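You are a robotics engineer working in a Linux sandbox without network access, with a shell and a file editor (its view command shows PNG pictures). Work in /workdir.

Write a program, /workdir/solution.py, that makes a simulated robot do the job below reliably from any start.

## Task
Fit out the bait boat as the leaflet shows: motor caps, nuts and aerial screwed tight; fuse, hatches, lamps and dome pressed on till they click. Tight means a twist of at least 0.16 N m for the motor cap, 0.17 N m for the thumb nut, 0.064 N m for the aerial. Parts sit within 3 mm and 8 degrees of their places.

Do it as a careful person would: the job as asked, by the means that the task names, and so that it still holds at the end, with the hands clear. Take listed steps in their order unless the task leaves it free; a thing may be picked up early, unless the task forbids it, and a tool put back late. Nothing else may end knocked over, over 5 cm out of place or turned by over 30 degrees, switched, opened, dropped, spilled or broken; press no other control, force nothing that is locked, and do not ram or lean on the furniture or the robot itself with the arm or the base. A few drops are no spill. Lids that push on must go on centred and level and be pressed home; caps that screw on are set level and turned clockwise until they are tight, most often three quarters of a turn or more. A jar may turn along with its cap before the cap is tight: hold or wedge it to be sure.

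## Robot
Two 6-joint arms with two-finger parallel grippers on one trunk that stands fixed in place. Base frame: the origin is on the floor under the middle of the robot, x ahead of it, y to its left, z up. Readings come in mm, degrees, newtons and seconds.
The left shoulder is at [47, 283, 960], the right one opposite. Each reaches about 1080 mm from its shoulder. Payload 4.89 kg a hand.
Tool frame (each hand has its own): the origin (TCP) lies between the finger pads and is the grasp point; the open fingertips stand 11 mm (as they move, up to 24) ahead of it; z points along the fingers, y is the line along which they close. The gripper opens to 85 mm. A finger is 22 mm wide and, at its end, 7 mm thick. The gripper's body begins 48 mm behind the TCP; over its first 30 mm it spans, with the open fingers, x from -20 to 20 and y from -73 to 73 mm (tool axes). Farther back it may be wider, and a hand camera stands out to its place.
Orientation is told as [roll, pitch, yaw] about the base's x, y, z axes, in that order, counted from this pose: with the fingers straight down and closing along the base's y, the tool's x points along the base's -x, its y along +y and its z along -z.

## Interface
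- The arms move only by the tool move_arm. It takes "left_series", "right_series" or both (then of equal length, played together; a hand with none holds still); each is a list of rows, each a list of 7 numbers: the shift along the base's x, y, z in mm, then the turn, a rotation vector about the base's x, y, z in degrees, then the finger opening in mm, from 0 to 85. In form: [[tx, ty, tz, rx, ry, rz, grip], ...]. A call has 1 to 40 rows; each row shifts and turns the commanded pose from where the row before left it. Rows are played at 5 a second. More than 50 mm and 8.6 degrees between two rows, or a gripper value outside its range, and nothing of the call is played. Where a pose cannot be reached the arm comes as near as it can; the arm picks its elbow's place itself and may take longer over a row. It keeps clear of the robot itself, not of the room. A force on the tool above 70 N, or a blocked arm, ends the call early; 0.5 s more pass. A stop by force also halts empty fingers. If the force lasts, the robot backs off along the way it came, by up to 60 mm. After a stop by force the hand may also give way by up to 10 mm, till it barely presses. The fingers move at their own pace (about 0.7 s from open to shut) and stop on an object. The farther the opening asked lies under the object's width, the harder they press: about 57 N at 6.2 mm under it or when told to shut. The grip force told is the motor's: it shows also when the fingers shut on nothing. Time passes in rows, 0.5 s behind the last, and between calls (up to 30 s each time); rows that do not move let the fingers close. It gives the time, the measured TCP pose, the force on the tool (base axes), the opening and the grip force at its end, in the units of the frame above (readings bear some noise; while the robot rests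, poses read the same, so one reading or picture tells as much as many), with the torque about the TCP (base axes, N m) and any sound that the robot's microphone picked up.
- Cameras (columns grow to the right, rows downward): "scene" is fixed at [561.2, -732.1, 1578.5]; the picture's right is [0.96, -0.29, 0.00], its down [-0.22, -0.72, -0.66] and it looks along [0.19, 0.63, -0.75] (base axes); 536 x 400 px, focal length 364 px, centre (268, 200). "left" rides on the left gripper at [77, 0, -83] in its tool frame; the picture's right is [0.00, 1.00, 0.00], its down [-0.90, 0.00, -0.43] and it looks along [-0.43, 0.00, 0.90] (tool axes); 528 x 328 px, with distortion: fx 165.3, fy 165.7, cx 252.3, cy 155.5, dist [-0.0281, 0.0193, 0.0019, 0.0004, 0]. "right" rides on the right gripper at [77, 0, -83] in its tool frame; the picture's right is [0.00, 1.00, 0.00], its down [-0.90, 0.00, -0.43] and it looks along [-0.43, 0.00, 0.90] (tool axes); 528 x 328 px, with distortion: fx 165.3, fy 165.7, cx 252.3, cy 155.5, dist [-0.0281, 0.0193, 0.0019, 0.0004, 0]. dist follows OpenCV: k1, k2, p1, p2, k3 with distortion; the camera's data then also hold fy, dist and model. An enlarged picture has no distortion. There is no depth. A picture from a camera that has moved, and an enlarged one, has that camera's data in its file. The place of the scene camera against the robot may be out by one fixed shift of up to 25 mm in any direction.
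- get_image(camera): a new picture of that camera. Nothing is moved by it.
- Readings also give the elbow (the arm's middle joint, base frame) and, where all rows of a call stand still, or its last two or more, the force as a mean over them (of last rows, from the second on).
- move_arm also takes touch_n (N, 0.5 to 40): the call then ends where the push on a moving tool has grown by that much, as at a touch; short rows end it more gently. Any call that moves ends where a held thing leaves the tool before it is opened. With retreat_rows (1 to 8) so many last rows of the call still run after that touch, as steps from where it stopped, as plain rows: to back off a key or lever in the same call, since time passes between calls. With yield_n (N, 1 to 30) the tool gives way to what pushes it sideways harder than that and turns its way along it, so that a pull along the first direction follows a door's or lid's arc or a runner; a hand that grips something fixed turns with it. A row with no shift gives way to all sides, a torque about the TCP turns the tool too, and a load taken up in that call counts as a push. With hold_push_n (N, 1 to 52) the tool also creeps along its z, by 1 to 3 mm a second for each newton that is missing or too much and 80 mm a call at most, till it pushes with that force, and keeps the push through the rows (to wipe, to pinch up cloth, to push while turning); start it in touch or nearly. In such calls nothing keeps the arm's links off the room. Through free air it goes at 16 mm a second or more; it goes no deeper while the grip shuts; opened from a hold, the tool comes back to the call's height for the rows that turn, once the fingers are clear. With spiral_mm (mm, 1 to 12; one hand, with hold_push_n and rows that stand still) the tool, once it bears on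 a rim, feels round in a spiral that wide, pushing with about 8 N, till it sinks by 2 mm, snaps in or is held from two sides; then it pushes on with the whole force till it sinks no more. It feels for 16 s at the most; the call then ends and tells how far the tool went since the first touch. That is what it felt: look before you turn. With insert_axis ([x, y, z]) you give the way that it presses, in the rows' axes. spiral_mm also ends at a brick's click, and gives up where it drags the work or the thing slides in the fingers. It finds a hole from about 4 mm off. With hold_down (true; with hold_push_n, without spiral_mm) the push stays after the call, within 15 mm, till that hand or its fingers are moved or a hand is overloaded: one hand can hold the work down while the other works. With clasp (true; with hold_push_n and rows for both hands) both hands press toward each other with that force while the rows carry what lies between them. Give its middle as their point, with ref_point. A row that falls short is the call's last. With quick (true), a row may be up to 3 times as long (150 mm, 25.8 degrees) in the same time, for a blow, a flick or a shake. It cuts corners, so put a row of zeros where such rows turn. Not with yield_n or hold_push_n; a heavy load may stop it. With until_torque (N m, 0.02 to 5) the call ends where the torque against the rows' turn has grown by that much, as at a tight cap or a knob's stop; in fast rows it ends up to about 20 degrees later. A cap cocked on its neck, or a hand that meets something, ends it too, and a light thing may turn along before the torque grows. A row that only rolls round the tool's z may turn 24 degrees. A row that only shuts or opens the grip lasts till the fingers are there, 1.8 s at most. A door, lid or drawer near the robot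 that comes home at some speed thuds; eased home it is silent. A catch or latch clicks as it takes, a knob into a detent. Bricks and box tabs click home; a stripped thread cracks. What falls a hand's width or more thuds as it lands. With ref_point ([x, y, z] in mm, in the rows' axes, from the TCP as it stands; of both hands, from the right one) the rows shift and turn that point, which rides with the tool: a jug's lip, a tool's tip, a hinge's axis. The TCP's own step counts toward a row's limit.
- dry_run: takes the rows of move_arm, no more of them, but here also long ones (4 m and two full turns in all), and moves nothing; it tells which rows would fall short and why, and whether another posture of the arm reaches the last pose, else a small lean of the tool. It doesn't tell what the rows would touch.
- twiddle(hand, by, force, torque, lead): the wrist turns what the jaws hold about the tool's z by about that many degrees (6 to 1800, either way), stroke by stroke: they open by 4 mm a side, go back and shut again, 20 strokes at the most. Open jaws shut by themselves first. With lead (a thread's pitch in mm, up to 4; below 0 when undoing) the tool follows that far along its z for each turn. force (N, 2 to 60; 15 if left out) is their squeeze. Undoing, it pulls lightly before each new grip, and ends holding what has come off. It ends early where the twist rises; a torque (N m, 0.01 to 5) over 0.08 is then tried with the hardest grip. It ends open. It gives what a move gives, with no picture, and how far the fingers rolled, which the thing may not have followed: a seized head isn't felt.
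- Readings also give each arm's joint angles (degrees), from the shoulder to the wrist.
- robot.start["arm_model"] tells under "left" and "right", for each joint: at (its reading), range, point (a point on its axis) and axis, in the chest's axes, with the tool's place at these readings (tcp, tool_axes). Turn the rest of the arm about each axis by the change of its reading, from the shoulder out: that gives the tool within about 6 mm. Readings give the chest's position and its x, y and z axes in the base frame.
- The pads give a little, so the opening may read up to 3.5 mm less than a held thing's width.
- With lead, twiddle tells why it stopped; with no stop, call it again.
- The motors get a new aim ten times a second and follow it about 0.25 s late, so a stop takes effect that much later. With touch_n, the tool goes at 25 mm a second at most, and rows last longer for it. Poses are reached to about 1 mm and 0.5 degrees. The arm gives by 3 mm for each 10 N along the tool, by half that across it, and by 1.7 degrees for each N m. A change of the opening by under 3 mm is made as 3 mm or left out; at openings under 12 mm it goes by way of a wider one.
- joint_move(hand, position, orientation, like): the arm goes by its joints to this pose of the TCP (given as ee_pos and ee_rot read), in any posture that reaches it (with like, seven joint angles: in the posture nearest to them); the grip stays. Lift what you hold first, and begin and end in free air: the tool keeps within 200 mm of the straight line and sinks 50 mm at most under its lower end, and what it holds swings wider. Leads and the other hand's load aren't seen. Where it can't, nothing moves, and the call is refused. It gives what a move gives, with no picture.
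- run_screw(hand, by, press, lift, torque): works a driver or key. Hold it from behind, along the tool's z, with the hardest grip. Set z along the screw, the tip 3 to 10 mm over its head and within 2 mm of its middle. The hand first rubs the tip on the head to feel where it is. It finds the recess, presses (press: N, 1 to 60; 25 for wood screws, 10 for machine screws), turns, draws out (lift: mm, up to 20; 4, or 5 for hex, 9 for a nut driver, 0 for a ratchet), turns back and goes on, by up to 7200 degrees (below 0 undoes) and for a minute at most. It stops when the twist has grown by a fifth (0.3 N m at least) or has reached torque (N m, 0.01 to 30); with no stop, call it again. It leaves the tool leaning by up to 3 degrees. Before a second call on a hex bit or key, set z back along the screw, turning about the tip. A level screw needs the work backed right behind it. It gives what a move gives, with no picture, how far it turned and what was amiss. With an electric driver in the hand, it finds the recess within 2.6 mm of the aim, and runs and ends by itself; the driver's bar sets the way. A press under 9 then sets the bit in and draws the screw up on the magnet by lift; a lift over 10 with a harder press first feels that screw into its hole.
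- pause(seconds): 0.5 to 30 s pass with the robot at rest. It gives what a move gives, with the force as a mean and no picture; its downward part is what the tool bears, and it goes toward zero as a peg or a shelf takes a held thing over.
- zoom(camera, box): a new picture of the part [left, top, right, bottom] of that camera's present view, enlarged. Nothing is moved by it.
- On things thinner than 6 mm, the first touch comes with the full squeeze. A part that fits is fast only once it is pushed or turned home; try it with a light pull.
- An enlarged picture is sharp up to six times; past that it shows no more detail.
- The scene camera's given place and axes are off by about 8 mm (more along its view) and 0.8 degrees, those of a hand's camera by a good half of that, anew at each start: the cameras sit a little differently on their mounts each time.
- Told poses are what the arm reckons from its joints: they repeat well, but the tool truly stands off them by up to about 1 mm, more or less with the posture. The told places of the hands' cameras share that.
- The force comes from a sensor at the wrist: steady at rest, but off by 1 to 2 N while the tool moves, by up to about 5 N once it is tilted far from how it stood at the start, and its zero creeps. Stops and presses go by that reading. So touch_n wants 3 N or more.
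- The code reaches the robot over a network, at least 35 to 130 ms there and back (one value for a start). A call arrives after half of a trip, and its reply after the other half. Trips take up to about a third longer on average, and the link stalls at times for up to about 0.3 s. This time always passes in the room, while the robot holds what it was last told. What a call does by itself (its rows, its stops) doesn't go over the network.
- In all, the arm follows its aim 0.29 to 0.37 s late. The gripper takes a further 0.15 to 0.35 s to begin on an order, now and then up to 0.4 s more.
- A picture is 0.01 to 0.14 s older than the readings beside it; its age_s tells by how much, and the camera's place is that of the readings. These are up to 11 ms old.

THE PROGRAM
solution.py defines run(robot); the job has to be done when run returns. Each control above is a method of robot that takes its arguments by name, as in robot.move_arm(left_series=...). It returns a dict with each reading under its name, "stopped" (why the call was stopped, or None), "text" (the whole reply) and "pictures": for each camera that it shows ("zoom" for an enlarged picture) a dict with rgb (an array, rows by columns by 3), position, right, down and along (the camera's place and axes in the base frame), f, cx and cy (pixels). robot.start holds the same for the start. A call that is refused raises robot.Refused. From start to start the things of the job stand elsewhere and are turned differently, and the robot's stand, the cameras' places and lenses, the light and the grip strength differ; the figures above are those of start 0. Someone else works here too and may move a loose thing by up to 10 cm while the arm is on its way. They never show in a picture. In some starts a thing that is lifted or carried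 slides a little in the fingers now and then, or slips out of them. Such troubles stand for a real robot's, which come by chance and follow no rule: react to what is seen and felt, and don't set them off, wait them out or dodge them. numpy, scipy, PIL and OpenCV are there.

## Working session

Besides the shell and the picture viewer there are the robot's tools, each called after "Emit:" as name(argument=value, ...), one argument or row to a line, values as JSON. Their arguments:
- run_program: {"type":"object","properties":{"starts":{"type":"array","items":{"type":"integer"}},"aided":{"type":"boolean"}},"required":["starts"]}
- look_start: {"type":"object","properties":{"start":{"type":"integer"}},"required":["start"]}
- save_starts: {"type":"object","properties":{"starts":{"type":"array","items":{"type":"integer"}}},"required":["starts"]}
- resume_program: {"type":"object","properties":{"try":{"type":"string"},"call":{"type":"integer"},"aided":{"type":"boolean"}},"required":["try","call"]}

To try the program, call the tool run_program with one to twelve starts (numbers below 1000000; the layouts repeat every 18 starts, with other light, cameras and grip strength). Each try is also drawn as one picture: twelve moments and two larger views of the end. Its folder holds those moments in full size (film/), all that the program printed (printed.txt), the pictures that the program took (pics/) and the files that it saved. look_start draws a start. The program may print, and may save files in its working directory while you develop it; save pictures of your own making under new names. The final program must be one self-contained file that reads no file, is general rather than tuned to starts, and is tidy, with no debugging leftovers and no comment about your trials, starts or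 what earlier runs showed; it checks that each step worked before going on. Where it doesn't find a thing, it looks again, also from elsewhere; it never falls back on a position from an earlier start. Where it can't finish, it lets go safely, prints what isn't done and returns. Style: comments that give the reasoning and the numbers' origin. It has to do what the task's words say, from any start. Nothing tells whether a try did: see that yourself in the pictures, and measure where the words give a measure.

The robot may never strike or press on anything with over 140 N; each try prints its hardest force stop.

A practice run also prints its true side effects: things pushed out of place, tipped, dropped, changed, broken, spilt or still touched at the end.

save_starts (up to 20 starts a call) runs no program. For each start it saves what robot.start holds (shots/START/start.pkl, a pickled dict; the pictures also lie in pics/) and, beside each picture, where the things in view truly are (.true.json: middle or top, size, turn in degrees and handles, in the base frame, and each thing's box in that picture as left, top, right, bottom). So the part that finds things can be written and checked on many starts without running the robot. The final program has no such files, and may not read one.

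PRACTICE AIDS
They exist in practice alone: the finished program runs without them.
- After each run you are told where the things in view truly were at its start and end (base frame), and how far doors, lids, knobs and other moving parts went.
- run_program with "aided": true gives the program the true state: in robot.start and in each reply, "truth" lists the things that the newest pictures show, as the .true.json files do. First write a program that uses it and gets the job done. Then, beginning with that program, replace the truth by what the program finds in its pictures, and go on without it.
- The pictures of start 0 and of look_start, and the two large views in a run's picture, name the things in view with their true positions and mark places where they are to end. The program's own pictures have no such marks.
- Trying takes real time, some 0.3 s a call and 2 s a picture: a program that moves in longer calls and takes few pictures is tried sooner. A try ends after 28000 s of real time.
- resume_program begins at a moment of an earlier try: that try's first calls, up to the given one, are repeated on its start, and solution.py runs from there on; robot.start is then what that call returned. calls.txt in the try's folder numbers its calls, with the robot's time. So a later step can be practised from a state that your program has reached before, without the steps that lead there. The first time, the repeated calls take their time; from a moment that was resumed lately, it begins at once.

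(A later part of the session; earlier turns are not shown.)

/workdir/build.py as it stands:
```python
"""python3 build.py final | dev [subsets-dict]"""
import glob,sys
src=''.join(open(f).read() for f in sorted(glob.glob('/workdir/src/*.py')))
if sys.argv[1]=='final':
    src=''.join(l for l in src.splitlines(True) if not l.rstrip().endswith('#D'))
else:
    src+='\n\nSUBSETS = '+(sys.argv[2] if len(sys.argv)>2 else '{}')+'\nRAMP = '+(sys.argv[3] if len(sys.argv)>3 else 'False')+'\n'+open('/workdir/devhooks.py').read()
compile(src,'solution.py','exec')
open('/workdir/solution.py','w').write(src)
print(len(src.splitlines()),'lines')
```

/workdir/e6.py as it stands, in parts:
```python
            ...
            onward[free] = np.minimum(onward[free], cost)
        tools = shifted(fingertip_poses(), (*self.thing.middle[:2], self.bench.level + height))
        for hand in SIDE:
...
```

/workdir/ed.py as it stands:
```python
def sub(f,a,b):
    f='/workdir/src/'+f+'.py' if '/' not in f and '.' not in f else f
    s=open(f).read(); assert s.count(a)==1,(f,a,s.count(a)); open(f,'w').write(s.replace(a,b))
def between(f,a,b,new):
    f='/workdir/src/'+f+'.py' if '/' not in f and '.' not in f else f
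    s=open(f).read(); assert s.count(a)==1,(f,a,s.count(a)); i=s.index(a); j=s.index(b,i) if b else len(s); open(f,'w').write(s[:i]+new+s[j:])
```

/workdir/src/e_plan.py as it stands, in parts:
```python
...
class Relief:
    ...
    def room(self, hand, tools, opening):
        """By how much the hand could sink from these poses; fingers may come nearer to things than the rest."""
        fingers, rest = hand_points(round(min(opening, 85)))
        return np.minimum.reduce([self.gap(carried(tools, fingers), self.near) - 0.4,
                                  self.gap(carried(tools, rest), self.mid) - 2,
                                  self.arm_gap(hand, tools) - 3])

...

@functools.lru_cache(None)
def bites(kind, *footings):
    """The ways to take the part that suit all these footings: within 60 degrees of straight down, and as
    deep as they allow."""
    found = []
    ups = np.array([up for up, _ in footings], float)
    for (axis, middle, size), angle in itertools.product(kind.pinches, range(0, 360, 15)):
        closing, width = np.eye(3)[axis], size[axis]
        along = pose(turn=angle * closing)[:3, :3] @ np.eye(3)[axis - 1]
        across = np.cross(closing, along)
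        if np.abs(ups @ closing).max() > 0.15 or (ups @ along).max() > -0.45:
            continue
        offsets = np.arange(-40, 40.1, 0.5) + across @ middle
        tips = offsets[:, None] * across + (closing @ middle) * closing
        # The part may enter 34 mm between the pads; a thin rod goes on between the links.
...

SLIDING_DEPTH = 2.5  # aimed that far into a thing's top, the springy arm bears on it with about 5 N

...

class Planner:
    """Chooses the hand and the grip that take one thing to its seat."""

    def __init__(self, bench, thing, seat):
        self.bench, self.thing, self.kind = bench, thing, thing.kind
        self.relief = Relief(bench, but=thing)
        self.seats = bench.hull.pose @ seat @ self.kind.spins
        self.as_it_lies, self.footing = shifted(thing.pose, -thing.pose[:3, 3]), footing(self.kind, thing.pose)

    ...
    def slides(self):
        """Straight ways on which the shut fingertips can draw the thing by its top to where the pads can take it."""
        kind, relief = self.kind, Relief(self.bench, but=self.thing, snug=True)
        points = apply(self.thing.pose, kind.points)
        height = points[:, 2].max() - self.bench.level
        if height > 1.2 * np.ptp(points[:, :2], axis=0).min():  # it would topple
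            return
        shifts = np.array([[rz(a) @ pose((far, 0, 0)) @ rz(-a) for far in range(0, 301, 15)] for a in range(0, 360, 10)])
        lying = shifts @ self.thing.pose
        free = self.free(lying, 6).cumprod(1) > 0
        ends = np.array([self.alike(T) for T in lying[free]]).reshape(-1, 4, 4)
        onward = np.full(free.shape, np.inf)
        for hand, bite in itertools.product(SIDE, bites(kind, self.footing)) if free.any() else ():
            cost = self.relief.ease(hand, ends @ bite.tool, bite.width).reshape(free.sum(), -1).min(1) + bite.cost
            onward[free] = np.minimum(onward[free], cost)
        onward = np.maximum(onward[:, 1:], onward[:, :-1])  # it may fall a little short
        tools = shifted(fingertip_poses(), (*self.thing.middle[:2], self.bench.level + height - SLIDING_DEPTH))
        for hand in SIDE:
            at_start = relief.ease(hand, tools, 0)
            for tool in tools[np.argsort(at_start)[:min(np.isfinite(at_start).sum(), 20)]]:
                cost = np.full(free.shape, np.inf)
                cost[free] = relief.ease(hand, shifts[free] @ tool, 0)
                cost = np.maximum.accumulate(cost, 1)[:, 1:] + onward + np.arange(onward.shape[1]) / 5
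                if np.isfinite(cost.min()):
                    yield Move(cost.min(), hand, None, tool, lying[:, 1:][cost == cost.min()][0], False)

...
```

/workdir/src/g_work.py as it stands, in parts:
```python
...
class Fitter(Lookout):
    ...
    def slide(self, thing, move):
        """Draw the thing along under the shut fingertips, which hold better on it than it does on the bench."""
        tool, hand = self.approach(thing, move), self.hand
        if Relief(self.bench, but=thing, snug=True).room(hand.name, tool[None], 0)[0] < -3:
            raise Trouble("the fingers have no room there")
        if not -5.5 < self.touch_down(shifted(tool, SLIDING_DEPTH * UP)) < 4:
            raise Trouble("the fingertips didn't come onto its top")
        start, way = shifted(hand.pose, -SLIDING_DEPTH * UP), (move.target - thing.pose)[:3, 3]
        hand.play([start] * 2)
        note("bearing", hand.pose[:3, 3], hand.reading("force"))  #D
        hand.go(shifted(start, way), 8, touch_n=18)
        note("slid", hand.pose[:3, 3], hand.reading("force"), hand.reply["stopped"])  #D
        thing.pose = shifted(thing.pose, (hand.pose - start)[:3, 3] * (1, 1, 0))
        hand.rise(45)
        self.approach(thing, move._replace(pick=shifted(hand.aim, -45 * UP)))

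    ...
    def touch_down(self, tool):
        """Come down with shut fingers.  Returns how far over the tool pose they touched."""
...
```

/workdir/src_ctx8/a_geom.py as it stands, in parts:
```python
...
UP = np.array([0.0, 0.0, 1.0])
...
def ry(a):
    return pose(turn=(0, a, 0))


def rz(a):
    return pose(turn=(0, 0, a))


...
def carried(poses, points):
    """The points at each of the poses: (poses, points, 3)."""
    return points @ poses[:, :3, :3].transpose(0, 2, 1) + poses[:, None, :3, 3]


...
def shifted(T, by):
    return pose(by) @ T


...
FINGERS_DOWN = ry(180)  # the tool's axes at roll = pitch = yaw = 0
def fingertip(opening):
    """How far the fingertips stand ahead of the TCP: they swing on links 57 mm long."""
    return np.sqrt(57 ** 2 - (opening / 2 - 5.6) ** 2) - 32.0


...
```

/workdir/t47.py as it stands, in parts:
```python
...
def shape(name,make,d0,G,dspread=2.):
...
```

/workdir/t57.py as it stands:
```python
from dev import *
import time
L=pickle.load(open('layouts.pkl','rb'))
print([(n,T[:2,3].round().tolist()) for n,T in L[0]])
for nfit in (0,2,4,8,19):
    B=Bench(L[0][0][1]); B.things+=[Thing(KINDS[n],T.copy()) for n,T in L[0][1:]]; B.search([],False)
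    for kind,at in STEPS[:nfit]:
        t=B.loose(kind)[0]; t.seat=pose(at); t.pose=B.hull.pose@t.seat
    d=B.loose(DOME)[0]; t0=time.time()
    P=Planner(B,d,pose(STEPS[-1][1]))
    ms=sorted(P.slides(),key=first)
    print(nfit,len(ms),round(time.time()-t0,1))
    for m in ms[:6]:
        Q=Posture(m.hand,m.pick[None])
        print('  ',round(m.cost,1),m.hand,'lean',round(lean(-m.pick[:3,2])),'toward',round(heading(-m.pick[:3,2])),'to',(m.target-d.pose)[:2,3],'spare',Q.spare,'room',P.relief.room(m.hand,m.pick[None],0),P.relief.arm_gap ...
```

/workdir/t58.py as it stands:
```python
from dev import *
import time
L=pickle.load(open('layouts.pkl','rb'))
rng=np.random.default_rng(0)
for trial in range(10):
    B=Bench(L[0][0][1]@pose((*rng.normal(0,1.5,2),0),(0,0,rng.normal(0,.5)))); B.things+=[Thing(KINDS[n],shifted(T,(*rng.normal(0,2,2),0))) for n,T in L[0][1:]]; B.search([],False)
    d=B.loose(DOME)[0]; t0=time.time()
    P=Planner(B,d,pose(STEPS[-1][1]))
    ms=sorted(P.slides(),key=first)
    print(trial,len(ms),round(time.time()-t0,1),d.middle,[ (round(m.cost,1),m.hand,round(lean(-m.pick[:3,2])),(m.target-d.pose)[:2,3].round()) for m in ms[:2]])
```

```bash
cd /workdir && cat > e9.py <<'EOF'
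from ed import *
between('e_plan','SLIDING_DEPTH = 2.5','class Planner:','''@functools.lru_cache(None)
def fingertip_poses():
    """Poses of the shut fingers, leaning any way, with the lowest part of their rounded tips on the origin.
    They lie close together, since the hand fits between tall things only within a few degrees."""
    leans = [(0, 0), *itertools.product(range(10, 43, 2), range(0, 360, 6))]
    leaning = np.array([rz(toward) @ ry(by) @ rz(-toward) for by, toward in leans])
    tools = (leaning[:, None] @ [rz(turn) @ FINGERS_DOWN for turn in range(0, 360, 8)]).reshape(-1, 4, 4)
    corners = carried(tools, np.array([(x, y, fingertip(0) - 2) for x in (-7, 7) for y in (-6, 6)]))
    nearness = np.exp(-corners[..., 2:])
    tools[:, :3, 3] = -(nearness * corners).sum(1) / nearness.sum(1)
    return tools


''')
sub('e_plan','self.bench.level + height - SLIDING_DEPTH))','self.bench.level + height))')
sub('g_work','''self.touch_down(shifted(tool, SLIDING_DEPTH * UP)) < 4''','''self.touch_down(tool) < 4''')
sub('g_work','''        start, way = shifted(hand.pose, -SLIDING_DEPTH * UP), (move.target - thing.pose)[:3, 3]
''','''        # Aimed 2.5 mm into its top, the springy arm bears on it with about 5 N.
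        start, way = shifted(hand.pose, -2.5 * UP), (move.target - thing.pose)[:3, 3]
''')
EOF
python3 e9.py && grep -n SLIDING src/*.py; time python3 t58.py; python3 t57.py
```

```text
0 33 2.7 [980.83  -0.42 751.52] [(np.float64(9.9), 'left', 26, array([  0., 240.])), (np.float64(10.0), 'left', 26, array([  0., 240.]))]
1 24 2.0 [986.32  -2.15 751.52] [(np.float64(10.2), 'left', 28, array([  0., 240.])), (np.float64(10.3), 'left', 30, array([  0., 240.]))]
2 34 2.0 [984.37   0.64 751.52] [(np.float64(10.0), 'left', 26, array([  0., 240.])), (np.float64(10.1), 'left', 26, array([  0., 240.]))]
3 34 2.3 [985.97   2.33 751.52] [(np.float64(9.9), 'left', 26, array([  0., 240.])), (np.float64(10.0), 'left', 26, array([  0., 240.]))]
4 36 2.5 [983.81   0.48 751.52] [(np.float64(9.9), 'left', 26, array([  0., 240.])), (np.float64(10.1), 'left', 28, array([  0., 240.]))]
5 34 2.6 [980.55  -0.2  751.52] [(np.float64(8.5), 'right', 30, array([ -72., -197.])), (np.float64(9.9), 'left', 26, array([  0., 240.]))]
6 36 2.6 [983.5   -0.03 751.52] [(np.float64(10.1), 'left', 26, array([  0., 240.])), (np.float64(10.3), 'left', 28, array([  0., 240.]))]
7 30 2.2 [981.94   0.93 751.52] [(np.float64(10.0), 'left', 26, array([  0., 240.])), (np.float64(10.2), 'left', 28, array([  0., 240.]))]
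8 27 2.6 [986.91  -2.19 751.52] [(np.float64(10.1), 'left', 26, array([  0., 240.])), (np.float64(10.1), 'left', 26, array([  0., 240.]))]
9 29 2.1 [983.28   1.35 751.52] [(np.float64(10.2), 'left', 28, array([  0., 240.])), (np.float64(10.4), 'left', 30, array([  0., 240.]))]
[('hull', [815.0, 24.0]), ('leaflet', [1057.0, -86.0]), ('handle', [643.0, 102.0]), ('battery hatch', [976.0, 375.0]), ('battery hatch', [872.0, -345.0]), ('hopper', [638.0, -118.0]), ('battery', [797.0, 479.0]), ('battery', [773.0, 342.0]), ('block', [678.0, -362.0]), ('aerial', [676.0, -386.0]), ('bow hatch', [896.0, -486.0]), ('motor cap', [697.0, 461.0]), ('motor cap', [625.0, 376.0]), ('dome', [983.0, 0.0]), ('motor', [647.0, 286.0]), ('motor', [873.0, 338.0]), ('receiver', [795.0, -441.0]), ('fuse', [592.0, -241.0]), ('white lamp', [635.0, -319.0]), ('green lamp', [609.0, -455.0]), ('red lamp', [995.0, -181.0]), ('thumb nut', [695.0, -17.0]), ('thumb nut', [667.0, -208.0])]
0 35 2.8
   9.9 left lean 26 toward 144 to [  0. 240.] spare [9.7] room [3.02] [40.68]
   10.0 left lean 28 toward 138 to [  0. 240.] spare [13.64] room [0.02] [30.65]
   10.0 left lean 26 toward 138 to [  0. 240.] spare [7.17] room [1.79] [37.61]
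   10.1 left lean 26 toward 138 to [  0. 240.] spare [7.03] room [2.72] [37.97]
   10.1 left lean 28 toward 132 to [  0. 240.] spare [9.91] room [-2.83] [33.02]
   10.2 left lean 28 toward 132 to [  0. 240.] spare [9.64] room [1.78] [33.3]
2 33 2.3
   10.0 left lean 26 toward 138 to [  0. 240.] spare [7.17] room [1.79] [37.61]
   10.1 left lean 26 toward 138 to [  0. 240.] spare [7.03] room [2.72] [37.97]
   10.1 left lean 28 toward 132 to [  0. 240.] spare [9.91] room [-2.83] [33.02]
   10.2 left lean 28 toward 132 to [  0. 240.] spare [9.64] room [1.78] [33.3]
   10.3 left lean 32 toward 126 to [  0. 240.] spare [16.29] room [-11.24] [21.6]
   10.3 left lean 30 toward 126 to [  0. 240.] spare [10.84] room [4.02] [25.81]
4 33 2.3
   10.7 right lean 26 toward -150 to [  41.04 -112.76] spare [10.7] room [-11.08] [34.08]
   10.8 right lean 26 toward -144 to [  41.04 -112.76] spare [9.31] room [3.02] [35.57]
   10.8 right lean 28 toward -144 to [  41.04 -112.76] spare [16.22] room [0.45] [28.24]
   10.9 right lean 26 toward -144 to [  41.04 -112.76] spare [9.26] room [1.22] [35.68]
   10.9 right lean 30 toward -138 to [  41.04 -112.76] spare [19.58] room [1.12] [29.4]
   10.9 right lean 28 toward -138 to [  41.04 -112.76] spare [13.25] room [0.02] [36.97]
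8 2 1.6
   12.8 right lean 40 toward -108 to [  26.05 -147.72] spare [10.37] room [-3.46] [33.03]
   13.0 right lean 42 toward -108 to [  26.05 -147.72] spare [13.53] room [1.8] [25.03]
19 1 2.0
   11.0 right lean 40 toward -108 to [ -46.89 -265.9 ] spare [10.37] room [-3.46] [10.93]
real	0m24.381s
user	0m23.520s
sys	0m1.439s
```

```bash
cd /workdir && cat > e10.py <<'EOF'
from ed import *
sub('e_plan','''                cost = np.maximum.accumulate(cost, 1)[:, 1:] + onward + np.arange(onward.shape[1]) / 5
''','''                cost = (np.maximum.accumulate(cost, 1)[:, 1:] + onward + np.arange(onward.shape[1]) / 5
                        + (self.relief.room(hand, tool[None], 0)[0] < 2))
''')
EOF
python3 e10.py && python3 t57.py | head -12; time python3 t34.py 0,1 2>&1 | tail -40
```

```text
[('hull', [815.0, 24.0]), ('leaflet', [1057.0, -86.0]), ('handle', [643.0, 102.0]), ('battery hatch', [976.0, 375.0]), ('battery hatch', [872.0, -345.0]), ('hopper', [638.0, -118.0]), ('battery', [797.0, 479.0]), ('battery', [773.0, 342.0]), ('block', [678.0, -362.0]), ('aerial', [676.0, -386.0]), ('bow hatch', [896.0, -486.0]), ('motor cap', [697.0, 461.0]), ('motor cap', [625.0, 376.0]), ('dome', [983.0, 0.0]), ('motor', [647.0, 286.0]), ('motor', [873.0, 338.0]), ('receiver', [795.0, -441.0]), ('fuse', [592.0, -241.0]), ('white lamp', [635.0, -319.0]), ('green lamp', [609.0, -455.0]), ('red lamp', [995.0, -181.0]), ('thumb nut', [695.0, -17.0]), ('thumb nut', [667.0, -208.0])]
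0 35 2.9
   9.9 left lean 26 toward 144 to [  0. 240.] spare [9.7] room [3.02] [40.68]
   10.1 left lean 26 toward 138 to [  0. 240.] spare [7.03] room [2.72] [37.97]
   10.3 left lean 30 toward 126 to [  0. 240.] spare [10.84] room [4.02] [25.81]
   10.6 left lean 32 toward 120 to [  0. 240.] spare [10.03] room [4.] [22.74]
   10.8 right lean 26 toward -144 to [  41.04 -112.76] spare [9.31] room [3.02] [35.57]
   11.0 left lean 28 toward 138 to [  0. 240.] spare [13.64] room [0.02] [30.65]
2 33 2.4
   10.1 left lean 26 toward 138 to [  0. 240.] spare [7.03] room [2.72] [37.97]
   10.3 left lean 30 toward 126 to [  0. 240.] spare [10.84] room [4.02] [25.81]
   10.6 left lean 32 toward 120 to [  0. 240.] spare [10.03] room [4.] [22.74]
0/0 [OUT@motor dome SLIDEl26 10 [983. 240.]] fuse:r45/45(13) thumb nut:~l10/10(14)>r0/0(2) red lamp:r30/60(13) aerial:l30/30(8) dome:l15/15(4)
1/0 [OUT@motor dome r0 8 [552. 184.]] fuse:r0/0(16)>r45/45(13) red lamp:~r0/0(22)>r45/45(11) aerial:r15/15(4)
2/0 thumb nut:r15/15(5) white lamp:r15/15(16)>l45/45(11) aerial:r15/15(4) dome:r15/15(4)
3/0 fuse:r30/60(14) white lamp:r0/0(14)>r45/45(11) green lamp:~r0/0(22)>r45/45(11) aerial:l15/15(4) dome:r30/30(8)
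4/0 fuse:r30/60(14) aerial:l15/15(5) dome:l15/15(4)
5/0 fuse:r30/60(15) red lamp:r0/0(14)>r45/45(11) aerial:r15/15(4) dome:r15/15(6)
6/0 battery hatch:~l20/20(24)>l0/0(0) fuse:r30/60(14) white lamp:r0/0(14)>l45/45(11) aerial:r15/15(4)
7/0 fuse:r0/0(16)>r45/45(13) red lamp:r0/0(15)>r45/45(11) aerial:r15/15(4)
8/0 [OUT@motor thumb nut ~l10 14 [672. 225.]] fuse:l0/0(16)>l45/45(13) white lamp:r15/15(16)>l45/45(11) green lamp:r30/60(13) red lamp:r0/0(14)>r45/45(11) aerial:r15/15(5)
9/0 fuse:r0/0(16)>r45/45(13) white lamp:r30/60(14) green lamp:r0/0(14)>r45/45(11) red lamp:r0/0(15)>r45/45(11) aerial:l15/15(4)
10/0 fuse:r45/45(13) receiver:~r20/20(16)>r0/0(0) white lamp:r30/60(13) green lamp:~r10/10(24)>r45/45(11) red lamp:r0/0(14)>r45/45(11) aerial:l15/15(4)
11/0 battery hatch:~l10/10(13)>l0/0(0) hopper:r45/45(12) green lamp:r0/0(14)>r45/45(11) red lamp:r0/0(14)>r45/45(11)
12/0 red lamp:r0/0(14)>r45/45(11)
13/0 fuse:r0/0(16)>r45/45(13) aerial:r15/15(4)
14/0 fuse:r30/60(14) green lamp:r0/0(14)>r45/45(11) red lamp:r0/0(14)>r45/45(11)
15/0 [OUT@motor dome l0 7 [683. 309.]] fuse:r45/45(13) green lamp:r0/0(14)>r45/45(11) aerial:r15/15(5)
16/0 battery hatch:l30/30(5) fuse:r30/60(15) aerial:l15/15(5)
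17/0 fuse:~r0/0(22)>r45/45(13) hopper:r30/30(7) aerial:r15/15(5)
real	2m31.278s
user	4m48.066s
sys	0m3.273s
```

```bash
cd /workdir && cat src/b_fit.py
```

```text
# ----------------------------------------------------------------------------------------------
# Shapes.  Every thing is a list of convex solids, whose outlines can be laid over a picture.
# ----------------------------------------------------------------------------------------------
class Solid:
    def __init__(self, points, colour=None, outline=True, hollow=False):
        self.points = np.asarray(points, float)
        self.colour = colour
        self.outline = outline
        self.hollow = hollow
        self.flat = np.linalg.svd(self.points - self.points.mean(0))[1][2] < 1e-6
        if not self.flat:
            self.planes = np.unique(ConvexHull(self.points).equations.round(5), axis=0)

    def hides(self, eye, points):
        """Which points are hidden from the eye by this solid, shrunk by 0.4 mm to spare its skin."""
        if self.flat or self.hollow:
            return np.zeros(len(points), bool)
        depth = points @ self.planes[:, :3].T + self.planes[:, 3] + 0.4
        rate = (eye - points) @ self.planes[:, :3].T
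        t = -depth / np.where(np.abs(rate) < 1e-9, 1e-9, rate)
        enter = np.where(rate < 0, t, 0).max(1)
        leave = np.where(rate >= 0, t, 1).min(1)
        return np.maximum(enter, 0) < np.minimum(leave, 1)


def lathe(profile, colour=None, at=(0, 0), sides=36, **more):
    """A body turned about z from (radius, z) pairs; a single pair gives a flat disc."""
    a = np.arange(sides) * 2 * np.pi / sides
    rings = [np.c_[at[0] + r * np.cos(a), at[1] + r * np.sin(a), np.full(sides, z)]
             for r, z in profile]
    return Solid(np.vstack(rings), colour, **more)


def block(length, width, low, high, colour=None, at=(0, 0), rounding=0.0, **more):
    """A box with its edges rounded; with low == high, a flat rectangle."""
    ball = [unit(d) for d in itertools.product((0, 1), repeat=3) if any(d)] if rounding else [np.zeros(3)]
    half = np.array([length, width, high - low]) / 2 - rounding
    points = [np.array(s) * (half + rounding * d)
              for s in itertools.product((-1, 1), repeat=3) for d in ball]
    return Solid(np.unique(points, axis=0) + [at[0], at[1], (low + high) / 2], colour, **more)


def skin(solids, spacing):
    """Points on the solids' surfaces, about that far apart."""
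    bodies = [solid.points for solid in solids if not solid.flat]
    points = list(bodies)
    for body in bodies:
        for corners in body[ConvexHull(body).simplices]:
            n = int(2 * np.linalg.norm(corners - np.roll(corners, 1, 0), axis=1).max() / spacing) + 1
            i, j = np.triu_indices(n + 1)
            points.append(np.c_[i, j - i, n - j] @ corners / n)
    points = np.vstack(points)
    return points[np.unique(np.round(points / spacing), axis=0, return_index=True)[1]]


class View:
    """One picture with the pose of its camera (x right, y down, z along)."""

    def __init__(self, rgb, camera, f, centre):
        self.rgb, self.camera, self.f, self.centre = rgb, camera, f, centre
        self.size = np.array(rgb.shape[1::-1])
        self.in_the_way = []  # (solids, pose in the camera's frame) of the fingers and their load

    @property
    def eye(self):
        return self.camera[:3, 3]

    def pixels(self, in_camera):
        return self.centre + self.f * in_camera[..., :2] / np.maximum(in_camera[..., 2:], 1.0)

    def project(self, points):
        return self.pixels(apply(inv(self.camera), points))

    def inside(self, pixels, margin=0):
        return ((pixels >= margin) & (pixels <= self.size - 1 - margin)).all(-1)

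    def on_level(self, pixels, z):
        """Where the rays through these pixels meet the level z."""
        pixels = np.asarray(pixels, float)
        rays = np.concatenate([(pixels - self.centre) / self.f, np.ones_like(pixels[..., :1])], -1)
        rays = rays @ self.camera[:3, :3].T
        return self.camera[:3, 3] + rays * (z - self.camera[2, 3]) / np.minimum(rays[..., 2:], -1e-3)


def before_camera(corners, near=25.0):
    """The corners, in a camera's frame, of what is left of a convex body beyond a plane just before the lens."""
    ahead, behind = corners[corners[:, 2] >= near], corners[corners[:, 2] < near]
    share = (ahead[:, None, 2:] - near) / (ahead[:, None, 2:] - behind[:, 2:])
    return np.vstack([ahead, (ahead[:, None] + share * (behind - ahead[:, None])).reshape(-1, 3)])


def outline(view, solids, in_camera, screens=(), spacing=4.0):
    """Points on the visible outlines of the solids, with their outward normals in the picture.

    in_camera is the pose of the solids in the camera's frame; screens are (solids, pose in the
    camera's frame) of other things that may stand in the way.
    """
    points, normals = [np.zeros((0, 3))], [np.zeros((0, 2))]
    for solid in solids:
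        seen = before_camera(apply(in_camera, solid.points))
        if not solid.outline or len(seen) < 3:
            continue
        ring = seen[cv2.convexHull(view.pixels(seen).astype(np.float32), returnPoints=False)[:, 0]]
        onward = np.roll(ring, -1, 0)
        step = view.pixels(onward) - view.pixels(ring)
        length = np.maximum(np.linalg.norm(step, axis=1), 1e-9)
        ends = np.cumsum(length)
        along = np.arange(spacing / 2, ends[-1], spacing)
        k = np.searchsorted(ends, along)
        behind = ((ends[k] - along) / length[k])[:, None]
        a, b = behind / ring[k, 2:], (1 - behind) / onward[k, 2:]  # even steps in the picture, not in space
        points.append((a * ring[k] + b * onward[k]) / (a + b))
        normals.append(step[k][:, ::-1] * [1, -1] / length[k][:, None])
    points, normals = np.concatenate(points), np.concatenate(normals)
    keep = view.inside(view.pixels(points), 3)
    points = apply(inv(in_camera), points)
    for group, where in [(solids, in_camera), *screens]:
        eye = inv(where)[:3, 3]
        local = apply(inv(where) @ in_camera, points)
        for solid in group:
            keep[keep] = ~solid.hides(eye, local[keep])
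    return points[keep], normals[keep]


def contrast_of(change, brightness):
    """How strong a change of colour is as an edge.  Changes of hue count double, since shadows change only
    the brightness; the contrast is relative to the local brightness, so that edges in the shade count as well."""
    grey = change.mean(-1, keepdims=True)
    return np.sqrt(grey[..., 0] ** 2 + 4 * ((change - grey) ** 2).sum(-1)) / np.sqrt(brightness + 15) / 10


def clearness(contrast):
    return np.clip((contrast - 0.04) / 0.12, 0, 1)  # the grain stays under 0.04


def nearest_edges(view, pixels, normals, reach):
    """For each point: how far out along its normal the best edge within reach lies, and how clear it is."""
    offsets = np.arange(-2 * reach - 2, 2 * reach + 3) / 2
    tangents = normals[:, ::-1] * [1, -1]
    strip = 0
    for aside in (-1.3, 0, 1.3):
        at = (pixels + aside * tangents)[:, None] + offsets[None, :, None] * normals[:, None]
        strip = strip + cv2.remap(view.rgb, at.astype(np.float32), None, cv2.INTER_LINEAR,
                                  borderMode=cv2.BORDER_REPLICATE) / 3
    offsets, contrast = offsets[2:-2], contrast_of(strip[:, 4:] - strip[:, :-4], strip.mean((1, 2))[:, None])
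    middle = contrast[:, 1:-1]
    peaks = (middle >= contrast[:, :-2]) & (middle > contrast[:, 2:])
    worth = peaks * np.sqrt(middle) * np.exp(-0.5 * (offsets[1:-1] / (0.7 * reach)) ** 2)
    k, rows = worth.argmax(1) + 1, np.arange(len(pixels))
    a, b, c = contrast[rows, k - 1], contrast[rows, k], contrast[rows, k + 1]
    fine = np.clip(0.5 * (a - c) / np.minimum(a - 2 * b + c, -1e-6), -0.5, 0.5)
    return offsets[k] + fine / 2, clearness(b) * peaks.any(1)


@functools.lru_cache(16)
def edge_maps(view):
    """How clear an edge lies near each pixel: for a loose and a strict tolerance, and 12 directions of the normal."""
    smooth = cv2.GaussianBlur(view.rgb, (0, 0), 0.8)
    across, down = (cv2.Sobel(smooth, -1, *order) / 4 for order in ((1, 0), (0, 1)))
    brightness = cv2.blur(smooth.mean(2), (7, 7))
    angles = np.radians(np.arange(0, 180, 15))
    contrast = np.array([contrast_of(np.cos(a) * across + np.sin(a) * down, brightness) for a in angles], np.float32)
    strongest, maps = contrast.max(0), []
    for a, own in zip(angles, contrast):
        step = np.round([np.sin(a), np.cos(a)]).astype(int)
        ridge = (own >= np.roll(own, step, (0, 1))) & (own >= np.roll(own, -step, (0, 1))) & (own > 0.9 * strongest)
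        edges = (clearness(own) * ridge).astype(np.float32)
        maps.append([cv2.GaussianBlur(cv2.dilate(edges, np.ones((n, n))), (0, 0), n / 3) for n in (5, 3)])
    return np.array(maps).swapaxes(0, 1)


def outlines(scene, x):
    """For each item of the scene: its view, its outline's pixels and normals, and how they move with the numbers."""
    nudged = [scene(x + 0.01 * e) for e in np.eye(len(x))]
    for i, (view, solids, in_camera, screens) in enumerate(scene(x)):
        points, normals = outline(view, solids, in_camera, screens)
        if len(points):
            pixels = view.pixels(apply(in_camera, points))
            moves = np.array([view.pixels(apply(other[i][2], points)) - pixels for other in nudged]) / 0.01
            yield view, pixels, normals, moves


def fit(scene, spread, start=0.0, reaches=(8, 5, 3, 2, 2), expected=None):
    """Adjust numbers till model outlines lie on the pictures' edges (robust Gauss-Newton).

    scene(x) gives a list of (view, solids, pose in the camera's frame, screens); spread is how far
    each number may be off what is expected, which is the start unless given.  Returns the numbers
    and the share of the outline that lies within a pixel and a half of a clear edge.
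    """
    x, spread, share = np.zeros(len(spread)) + start, np.maximum(spread, 1e-3), 0.0
    expected = x if expected is None else expected
    for reach in reaches:
        found = [((moves * normals).sum(2).T, *nearest_edges(view, pixels, normals, reach))
                 for view, pixels, normals, moves in outlines(scene, x)]
        if not found:
            break
        slopes, gaps, clear = map(np.concatenate, zip(*found))
        step = np.zeros(len(x))
        for width in np.geomspace(1.2 * reach, max(0.3 * reach, 0.8), 6):
            # Neighbouring points share their errors, so each counts as good to 2 pixels only.
            weight = clear / (1 + ((gaps - slopes @ step) / width) ** 2) ** 2 / 2.0 ** 2
            step = np.linalg.solve((slopes.T * weight) @ slopes + np.diag(spread ** -2),
                                   (slopes.T * weight) @ gaps - (x - expected) / spread ** 2)
        x = x + step
        share = float(np.mean(clear * (np.abs(gaps - slopes @ step) < 1.5)))
    return x, share


def seek(scene, spread):
    """Like fit, for numbers near zero, but it first tries thousands of them: the nearest edge may be a rib
    or a shadow, while only the true pose has edges all round."""
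    spread, chance = np.array(spread, float), np.random.default_rng(0)
    expected = np.zeros(len(spread))
    parts = list(outlines(scene, expected))
    count = sum(len(pixels) for _, pixels, _, _ in parts)
    if not count:
        return expected, 0.0
    some = np.s_[::count // 400 + 1]

    def unlikely(x):
        return 0.006 * ((x / np.maximum(spread, 1e-3)) ** 2).sum(-1)

    def ranked(tries, strict):
        values = []
        for view, pixels, normals, moves in parts:
            at = np.clip(np.round(pixels[some] + np.tensordot(tries, moves[:, some], 1)), 0, view.size - 1).astype(int)
            direction = np.round(heading(normals[some].T) / 15).astype(int) % 12
            values.append(edge_maps(view)[strict][direction, at[..., 1], at[..., 0]])
        return tries[np.argsort(unlikely(tries) - np.hstack(values).mean(1))]

    tries = chance.normal(size=(4000, len(spread))) * spread * chance.uniform(0.1, 1.6, (4000, 1))
    for strict, scatter in ((0, 0.25), (0, 0.15), (1, 0.08)):
        tries = np.repeat(ranked(tries, strict)[:40], 30, 0)
        tries += chance.normal(size=tries.shape) * spread * scatter
    found = [fit(scene, spread, x, (3, 2, 2), expected) for x in (expected, ranked(tries, 1)[0])]
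    return max(found, key=lambda pair: pair[1] - unlikely(pair[0]))
```

```bash
cd /workdir && cat src/d_find.py
```

```text
# ----------------------------------------------------------------------------------------------
# Finding things by colour and silhouette.
# ----------------------------------------------------------------------------------------------
# Light and colour cast differ, so colours are told against the bench's wood in the same picture:
# the logarithms of brightness, of red over green and of blue over green, each with its spread.
COLOURS = {
    "wood": [((0, 0, 0), (0.16, 0.035, 0.05)), ((-0.45, 0, 0), (0.3, 0.04, 0.06))],  # lit, shaded
    "olive": [((-0.3, -0.2, -0.07), (0.35, 0.045, 0.1))],
    "black": [((-0.8, -0.16, 0.2), (0.42, 0.06, 0.09))],
    "grey": [((-0.05, -0.15, 0.24), (0.33, 0.05, 0.06))],
    "white": [((0.62, -0.17, 0.23), (0.2, 0.035, 0.05))],
    "cream": [((0.47, -0.11, 0.1), (0.22, 0.035, 0.05))],
    "pine": [((0.38, -0.02, 0), (0.14, 0.035, 0.05))],
    "brass": [((-0.4, 0.1, -0.55), (0.4, 0.07, 0.17)), ((0.4, 0.03, -0.35), (0.25, 0.08, 0.2))],  # dull, in glare
    "yellow": [((-0.4, 0.04, -0.87), (0.33, 0.06, 0.28))],
    "orange": [((-0.13, 0.46, -0.7), (0.25, 0.1, 0.25)), ((0.45, 0.2, -0.05), (0.25, 0.1, 0.15))],
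    "red": [((-0.4, 0.95, 0.12), (0.3, 0.27, 0.12))],
    "green": [((-0.4, -1.05, -0.5), (0.3, 0.28, 0.16))],
    "blue": [((-0.4, -0.48, 0.76), (0.37, 0.14, 0.13))],
}
COLOUR_NAMES = list(COLOURS)


def colour_values(rgb):
    r, g, b = np.moveaxis(np.log(rgb + 10), -1, 0)  # the 10 tames the grain of dark pixels
    return np.stack([(r + g + b) / 3, r - g, b - g], -1)


def wood_colour(rgb):
    """The colour values of the brown pixels, or None if they are too few to be the bench."""
    red, green, blue = np.moveaxis(rgb, -1, 0)
    brown = (red > 1.08 * green) & (red > 1.4 * blue) & (red < 2.4 * blue)
    return np.median(colour_values(rgb[brown]), 0) if brown.mean() > 0.2 else None


def paint(view, solids, T, canvas, values, corner=(0, 0)):
    """Fill the solids' silhouettes with these values, the higher over the lower."""
    in_camera = inv(view.camera) @ T
    for i in np.argsort([apply(T, solid.points)[:, 2].max() for solid in solids], kind="stable"):
        seen = before_camera(apply(in_camera, solids[i].points))
        if len(seen) > 2:
            shape = cv2.convexHull(np.round((view.pixels(seen) - corner) * 8).astype(np.int32))
            cv2.fillConvexPoly(canvas, shape, values[i], shift=3)


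class Plan(View):
    """A picture redrawn as if its camera looked straight down, with cell mm to a pixel at a level.

    For each colour it holds evidence from -1 to 1, which is 0 where the picture shows nothing.
    """

    def __init__(self, view, middle, reach, level, cell):
        steps = np.arange(-reach, reach, cell)
        x, y = np.meshgrid(middle[0] + steps, middle[1] - steps)
        seen = apply(inv(view.camera), np.stack([x, y, np.full_like(x, level)], -1))
        pixels = view.pixels(seen).astype(np.float32)
        blur = 0.4 * cell * view.f / np.linalg.norm(view.eye - [*middle[:2], level])
        rgb = cv2.remap(cv2.GaussianBlur(view.rgb, (0, 0), blur), pixels, None, cv2.INTER_LINEAR)
        centre = np.array([view.eye[0] - x[0, 0], y[0, 0] - view.eye[1]]) / cell
        super().__init__(rgb, pose(view.eye) @ rx(180), (view.eye[2] - level) / cell, centre)
        self.cell = cell
        free = np.ones(view.rgb.shape[:2], np.float32)
        for solids, in_camera in view.in_the_way:
            paint(view, solids, view.camera @ in_camera, free, [0] * len(solids))
        self.known = cv2.remap(free, pixels, None, cv2.INTER_NEAREST) * (seen[..., 2] > 20)
        values = colour_values(rgb) - view.wood
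        likely = np.array([sum(np.exp(-0.5 * (((values - mean) / spread) ** 2).sum(-1)) for mean, spread in shades)
                           for shades in COLOURS.values()])
        rival = np.array([likely[1:].max(0)] + [likely[0]] * (len(likely) - 1))  # wood against all, all against wood
        self.colours = (2 * likely / (likely + rival + 0.02) - 1).astype(np.float32)

    def blank(self, solids, T):
        """Take what these solids cover as explained."""
        paint(self, solids, T, self.known, [0] * len(solids))

    def evidence(self, colour, window=np.s_[:, :]):
        return self.colours[COLOUR_NAMES.index(colour)][window] * self.known[window]

    def shows(self, kind, T):
        """The share of the thing at T that lies in the picture, with nothing known in the way."""
        pixels = self.project(apply(T, kind.skin))
        column, row = np.clip(pixels, 0, self.size - 1).astype(int).T
        return float(np.mean(self.known[row, column] * self.inside(pixels)))

    def guesses(self, kind, rests, level, ground):
        """The best pose of the kind, with its score, at each of the largest patches of its colour."""
        blur = np.median(kind.size) / 4 / self.cell
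        patches = cv2.GaussianBlur(np.maximum(self.evidence(kind.colour), 0), (0, 0), blur)
        # The floor beside the bench is grey and the grass green: a patch counts only with ground near it.
        on_ground = cv2.erode((self.evidence(ground) > 0).astype(np.uint8), np.ones((3, 3)))
        patches *= cv2.distanceTransform(1 - on_ground, cv2.DIST_L2, 3) * self.cell < 12 + np.median(kind.size) / 2
        found = []
        for _ in range(2 * kind.count + 4):
            row, column = np.unravel_index(patches.argmax(), patches.shape)
            if patches[row, column] < 0.06:
                break
            cv2.circle(patches, (int(column), int(row)), int(0.5 * kind.size.max() / self.cell + 2 * blur), 0, -1)
            at = self.on_level((column, row), level + kind.size.min() / 2)
            found += [max((self.match(kind, kind.resting(rest, at, level, turn), ground, 8 + 0.45 * kind.size.max())
                           for turn in kind.turns(rest)), key=first) for rest in rests]
        return found

    def match(self, kind, T, ground, slack=0):
        """How well (1 at best) the thing shows at T, shifted by up to slack mm; and the best pose.

        Its silhouette should have its colours and not the ground's, and a halo round it the ground's.
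        """
        pixels = np.clip(self.project(apply(T, kind.points)), -self.size, 2 * self.size)
        corner = np.floor(pixels.min(0)).astype(int) - 5
        width, height = np.ceil(pixels.max(0)).astype(int) + 6 - corner
        n = int(slack / self.cell)
        low, high = corner - n, corner + [width, height] + n
        (x0, y0), (x1, y1) = np.clip(low, 0, self.size), np.clip(high, 0, self.size)
        labels = np.zeros((height, width), np.uint8)
        names = list(dict.fromkeys(solid.colour for solid in kind.solids))
        paint(self, kind.solids, T, labels, [1 + names.index(solid.colour) for solid in kind.solids], corner)
        if x1 <= x0 or y1 <= y0 or not labels.any():
            return 0.0, T
        body = (labels > 0).astype(np.float32)
        halo = cv2.dilate(body, np.ones((7, 7))) - cv2.dilate(body, np.ones((3, 3)))
        coloured = {name: (labels == k + 1).astype(np.float32) for k, name in enumerate(names) if name}
        area = sum(part.sum() for part in coloured.values()) + 1e-6
        weights = {name: 0.4 * part / area for name, part in coloured.items()}
        weights[ground] = weights.get(ground, 0) + 0.35 * halo / (halo.sum() + 1e-6) - 0.25 * body / body.sum()
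        score = 0
        for name, weight in weights.items():
            seen = np.zeros((high - low)[::-1], np.float32)
            seen[y0 - low[1]:y1 - low[1], x0 - low[0]:x1 - low[0]] = self.evidence(name, np.s_[y0:y1, x0:x1])
            score = score + cv2.matchTemplate(seen, weight.astype(np.float32), cv2.TM_CCORR)
        row, column = np.unravel_index(score.argmax(), score.shape)
        scale = (self.eye[2] - apply(T, kind.middle)[2]) / self.f
        return float(score.max()), shifted(T, [scale * (column - n), scale * (n - row), 0])


def support(plans, kind, T, ground):
    """The thing's score at T over all the plans that show some of it."""
    showing = [(plan, share) for plan in plans if (share := plan.shows(kind, T)) > 0.3]
    return sum(plan.match(kind, T, ground, 3)[0] for plan, _ in showing) / max(1, sum(share for _, share in showing))


def guess_hull(view, middle, level):
    """The hull's rough pose, with its score."""
    plan = Plan(view, middle, 550, level, 5)
    return max((plan.match(HULL, pose((*middle[:2], level), (0, 0, turn)), "wood", 300)
                for turn in range(0, 360, 5)), key=first)


def guess_leaflet(views, hull, level):
    """The pose behind the hull at which the sheet is bright in the views, and the bench round it is not."""
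    across, up = (g.ravel() for g in np.meshgrid(np.linspace(-200, 200, 11), (12, 60, 150, 250)))
    sheet = apply(ry(30), np.c_[0 * up, across, up])
    beside = apply(ry(30), [(0, y, z) for y in (-227, 227) for z in (15, 40, 70, 100, 150, 200)])
    points = np.vstack([sheet, beside, [(-15, y, 0) for y in np.linspace(-200, 200, 22)]])
    signs = np.where(np.arange(len(points)) < len(sheet), 1, -1)
    poses = np.array([pose((hull[0, 3] + x, hull[1, 3] + y, level), (0, 0, turn))
                      for x in range(130, 480, 10) for y in range(-300, 301, 15) for turn in range(-30, 31, 3)])
    spots = carried(poses, points)
    score = 0
    for view in views:
        values = colour_values(view.rgb) - view.wood
        paper = ((values[..., 0] > 0.2) & (values[..., 2] > 0.12)).astype(np.float32)
        paper = cv2.morphologyEx(paper, cv2.MORPH_CLOSE, np.ones((15, 15))) * 2 - 1
        pixels = view.project(spots)
        column, row = np.moveaxis(np.clip(pixels, 0, view.size - 1).astype(int), -1, 0)
        score = score + (paper[row, column] * view.inside(pixels)) @ signs
    return poses[score.argmax()]


def nudged(T, about, x):
    """T, turned about a point by the rotation vector x[3:] and shifted by x[:3], in base axes."""
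    return pose(about + x[:3], x[3:]) @ pose(-about) @ T


class Bench:
    """What is known to lie on the bench and on the hull."""

    def __init__(self, hull):
        self.hull = Thing(HULL, hull)
        self.hull_seen = True
        self.things = [self.hull]
        self.level = hull[2, 3] - DECK_HEIGHT
        self.extent = np.zeros((0, 2))  # points on which things have stood
        self.last_up = {}  # for each kind that was lost: which way was up in its own frame
        self.shunned = []  # (hand, tool pose) where the present step has gone wrong

    def loose(self, kind):
        return [thing for thing in self.things if thing.kind is kind and thing.seat is None]

    def missing(self, kind):
        return kind.count - sum(thing.kind is kind for thing in self.things)

    def forget(self, thing, last_pose=None):
        self.things.remove(thing)
        self.last_up[thing.kind] = (thing.pose if last_pose is None else last_pose)[2, :3]

    def move_hull(self, T):
        self.hull.pose = T
        for thing in self.things:
            if thing.seat is not None:
                thing.pose = T @ thing.seat

    def settle(self, views, kind, T, spread, itself=None, method=seek):
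        """Lay the kind's outline on the views' edges.  Returns its pose and the share that lies on them."""
        middle = apply(T, kind.middle)
        near = [thing for thing in self.things if thing is not itself
                and np.linalg.norm(thing.middle - middle) < 80 + (thing.kind.size.max() + kind.size.max()) / 2]
        views = [view for view in views if view.inside(view.project(apply(T, kind.skin))).any()]
        screens = [view.in_the_way + [(thing.kind.solids, inv(view.camera) @ thing.pose) for thing in near]
                   for view in views]
        x, share = method(lambda x: [(view, kind.solids, inv(view.camera) @ nudged(T, middle, x), hiding)
                                     for view, hiding in zip(views, screens)], spread)
        return nudged(T, middle, x), share

    def locate_hull(self, views, spread=(4, 4, 1, 0.3, 0.3, 1.5)):
        """The hull lies loose in its chocks, so it is measured anew before each use, with what is fast on it."""
        hull = pose((*self.hull.pose[:2, 3], self.level + DECK_HEIGHT), (0, 0, heading(self.hull.pose[:3, 0])))
        aboard = [thing for thing in self.things if thing.seat is not None]

        def scene(x):
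            items = []
            for view in views:
                T = inv(view.camera) @ hull @ pose(x[:3], x[3:])
                screens = [*view.in_the_way, (HULL.solids, T)]
                screens += [(thing.kind.solids, T @ thing.seat) for thing in aboard]
                items += [(view, HULL.solids, T, screens)]
                items += [(view, thing.kind.solids, T @ thing.seat, screens) for thing in aboard if thing.fast]
            return items

        x, share = seek(scene, spread)
        note("hull", (hull @ pose(x[:3], x[3:]))[:3, 3], x, round(share, 2))  #D
        self.hull_seen = share > 0.55
        if self.hull_seen:
            self.move_hull(hull @ pose(x[:3], x[3:]))
        return self.hull_seen

    def review(self, view, wanted=None):
        """Correct the places of the loose things that the view shows well, and forget those that are gone."""
        plan = self.plans([view], self.level, but=self.things)[0]
        for thing in [thing for thing in self.things if thing.kind in KIT and thing.seat is None]:
            kind = thing.kind
            if thing is not wanted and self.unhidden(view.eye, thing) * plan.shows(kind, thing.pose) < 0.85:
                continue
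            spread = (4, 4, 0, 0, 0, 0 if kind.is_round and abs(thing.pose[2, 2]) > 0.9 else 5)
            T, share = self.settle([view], kind, thing.pose, spread, thing)
            if share < 0.8:  # shifted along itself, a long thing still fits with its sides; its colour tells
                guess = plan.match(kind, thing.pose, "wood", 25)[1]
                T, share = max((T, share), self.settle([view], kind, guess, spread, thing), key=lambda found: found[1])
            score = support([plan], kind, T, "wood")
            note("review", kind.name, (T - thing.pose)[:2, 3], round(share, 2), round(score, 2), thing is wanted)  #D
            if share > (0.55 if thing is wanted else 0.7):
                thing.pose = T
            elif thing is wanted or score < 0.1:
                self.forget(thing)

    def unhidden(self, eye, thing):
        """The share of the thing's upper half that no other thing hides from the eye."""
        points = apply(thing.pose, thing.kind.skin)
        points = points[points[:, 2] >= thing.middle[2] + (0 if thing.seat is None else 0.3 * thing.kind.size[2])][::3]
        hidden = np.zeros(len(points), bool)
        for other in self.things:
            for solid in other.kind.solids if other is not thing else ():
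                hidden |= solid.hides(apply(inv(other.pose), eye), apply(inv(other.pose), points))
        return 1 - hidden.mean()

    def plans(self, views, level, but=()):
        plans = [Plan(view, view.on_level(view.size / 2, level), 1.2 * (view.eye[2] - level), level + 12,
                      np.clip((view.eye[2] - level) / 165, 1.2, 2.5)) for view in views]
        for plan, thing in itertools.product(plans, self.things):
            if thing not in but:
                plan.blank(thing.kind.solids, thing.pose)
        return plans

    def find(self, views, plans, kind, rests, level, ground):
        """Add as many of the kind as are missing and show in the views."""
        guesses = sorted((guess for plan in plans for guess in plan.guesses(kind, rests, level, ground)),
                         key=first, reverse=True)
        tried = []
        for score, T in guesses[:8 * kind.count + 4 * len(rests)]:
            if score > 0.15 and not any(np.abs(T - other)[:3, 3].max() < 5 and T[2, :3] @ other[2, :3] > 0.9
                                        for other, _ in tried):
                tried.append(self.settle(views, kind, T, (4, 4, 0, 0, 0, 8), method=fit))
        # Most parts have the same outline upside down; they are likelier to lie as they last did.
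        up = self.last_up.get(kind, kind.rests[0][2, :3])
        while self.missing(kind) > 0:
            rated = [(support(plans, kind, T, ground) * share ** 2 * (0.75 + 0.25 * T[2, :3] @ up), share, T)
                     for T, share in tried if share > 0.6]
            if not rated or max(rated, key=first)[0] < 0.1:
                break
            note("found", kind.name, sorted((round(a, 2), round(b, 2)) for a, b, _ in rated)[::-1][:3])  #D
            thing = Thing(kind, max(rated, key=first)[2])
            self.things.append(thing)
            tried = [(T, share) for T, share in tried if np.linalg.norm(apply(T, kind.middle) - thing.middle) > 20]
            for plan in plans:
                plan.blank(kind.solids, thing.pose)

    def find_aerial_on_block(self, views):
        """It stands 25 mm from the middle of the block, toward either end."""
        for stand in self.loose(BLOCK):
            T, share = max((self.settle(views, AERIAL, stand.pose @ pose((x, 0, 16)), (3, 3, 0, 0, 0, 0))
                            for x in (-25, 25)), key=lambda found: found[1])
            note("aerial on block", round(share, 2))  #D
            if share > 0.55:
                self.things.append(Thing(AERIAL, T))

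    def search(self, views, fallen):
        """Look through the views for all that is missing; what has fallen may lie any way, or on the deck."""
        plans = self.plans(views, self.level)
        for kind in KIT:
            if kind is AERIAL and self.missing(kind):
                self.find_aerial_on_block(views)
            if self.missing(kind):
                self.find(views, plans, kind, kind.rests if fallen else kind.rests[:1], self.level, "wood")
        if fallen and any(map(self.missing, KIT)):
            deck = self.hull.pose[2, 3]
            plans = self.plans(views, deck, but=[self.hull])
            for plan in plans:
                plan.blank(DECK_FITTINGS, self.hull.pose)
            for kind in filter(self.missing, KIT):
                self.find(views, plans, kind, kind.rests, deck, "olive")
        points = np.vstack([apply(thing.pose, thing.kind.points) for thing in self.things])
        self.extent = np.vstack([self.extent, points[points[:, 2] < self.level + 10, :2]])
```

```bash
cd /workdir && python3 build.py final && awk 'length>120{print FILENAME": "FNR": "length}' solution.py; python3 -m pyflakes solution.py 2>&1 | head; grep -n "note(\|keep(\|dev_" solution.py; python3 - <<'EOF'
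import ast,re,collections
s=open('solution.py').read(); t=ast.parse(s)
names=[n.name for n in ast.walk(t) if isinstance(n,(ast.FunctionDef,ast.ClassDef))]
names+=[x.id for n in t.body if isinstance(n,ast.Assign) for tt in n.targets for x in ast.walk(tt) if isinstance(x,ast.Name)]
attrs={n.attr for n in ast.walk(t) if isinstance(n,ast.Attribute) and isinstance(n.ctx,ast.Store)}
loads={n.attr for n in ast.walk(t) if isinstance(n,ast.Attribute) and isinstance(n.ctx,ast.Load)}
print('unused',[n for n in set(names) if len(re.findall(r'\b'+n+r'\b',s))<2], attrs-loads)
# unused locals
for f in ast.walk(t):
    if isinstance(f,ast.FunctionDef):
        st={n.id for n in ast.walk(f) if isinstance(n,ast.Name) and isinstance(n.ctx,ast.Store)}|{a.arg for a in f.args.args}
        ld={n.id for n in ast.walk(f) if isinstance(n,ast.Name) and isinstance(n.ctx,ast.Load)}
        if st-ld-{'_','self'}: print(f.name,st-ld)
EOF
cat devhooks.py
```

```text
2060 lines
solution.py: 1225: 121
python3.13: No module named pyflakes
unused ['run'] set()
import pickle as _pickle, time as _time
np.set_printoptions(precision=2, suppress=True, linewidth=250)
_clock = [0.0, 0]
def dev_clock(reply):
    _clock[0] = reply.get("time", _clock[0])
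def note(*a):
    with open("log.txt", "a") as f:
        print(f"{_clock[0]:6.1f}", *a, file=f)
def keep(hand, view):
    _clock[1] += 1
    png = cv2.imencode(".png", view.rgb.astype(np.uint8)[..., ::-1])[1].tobytes()
    bench = _fitter[0].bench if _fitter else None
    _pickle.dump(dict(png=png, f=view.f, centre=view.centre, told=view.told, tool=view.tool, opening=view.opening, wood=view.wood,
                      hand=hand.name, mount=hand.mount, load=hand.load and hand.load.name, held=hand.held, truth=hand.truth,
                      level=bench.level, extent=bench.extent, things=[(t.kind.name, t.pose, t.seat, t is _fitter[0].carried) for t in bench.things]),
                 open(f"v{_clock[1]:03d}.pkl", "wb"))
    note(f"   [v{_clock[1]:03d}]")
_fitter = []
def dev_steps(robot, steps):
    import inspect
    _fitter.append(inspect.currentframe().f_back.f_locals["fitter"])
    key = round(robot.start["left_ee_pos"][0], 1)
    note("key", key)
    pick = SUBSETS.get(key, SUBSETS.get(None))
    class Jump(list):
        def pop(self, _):
            order.pop(0)
            self[:] = steps[order[0]:] if order else []
    if pick is None:
        return steps
    order = list(pick)
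    return Jump(steps[order[0]:])
```

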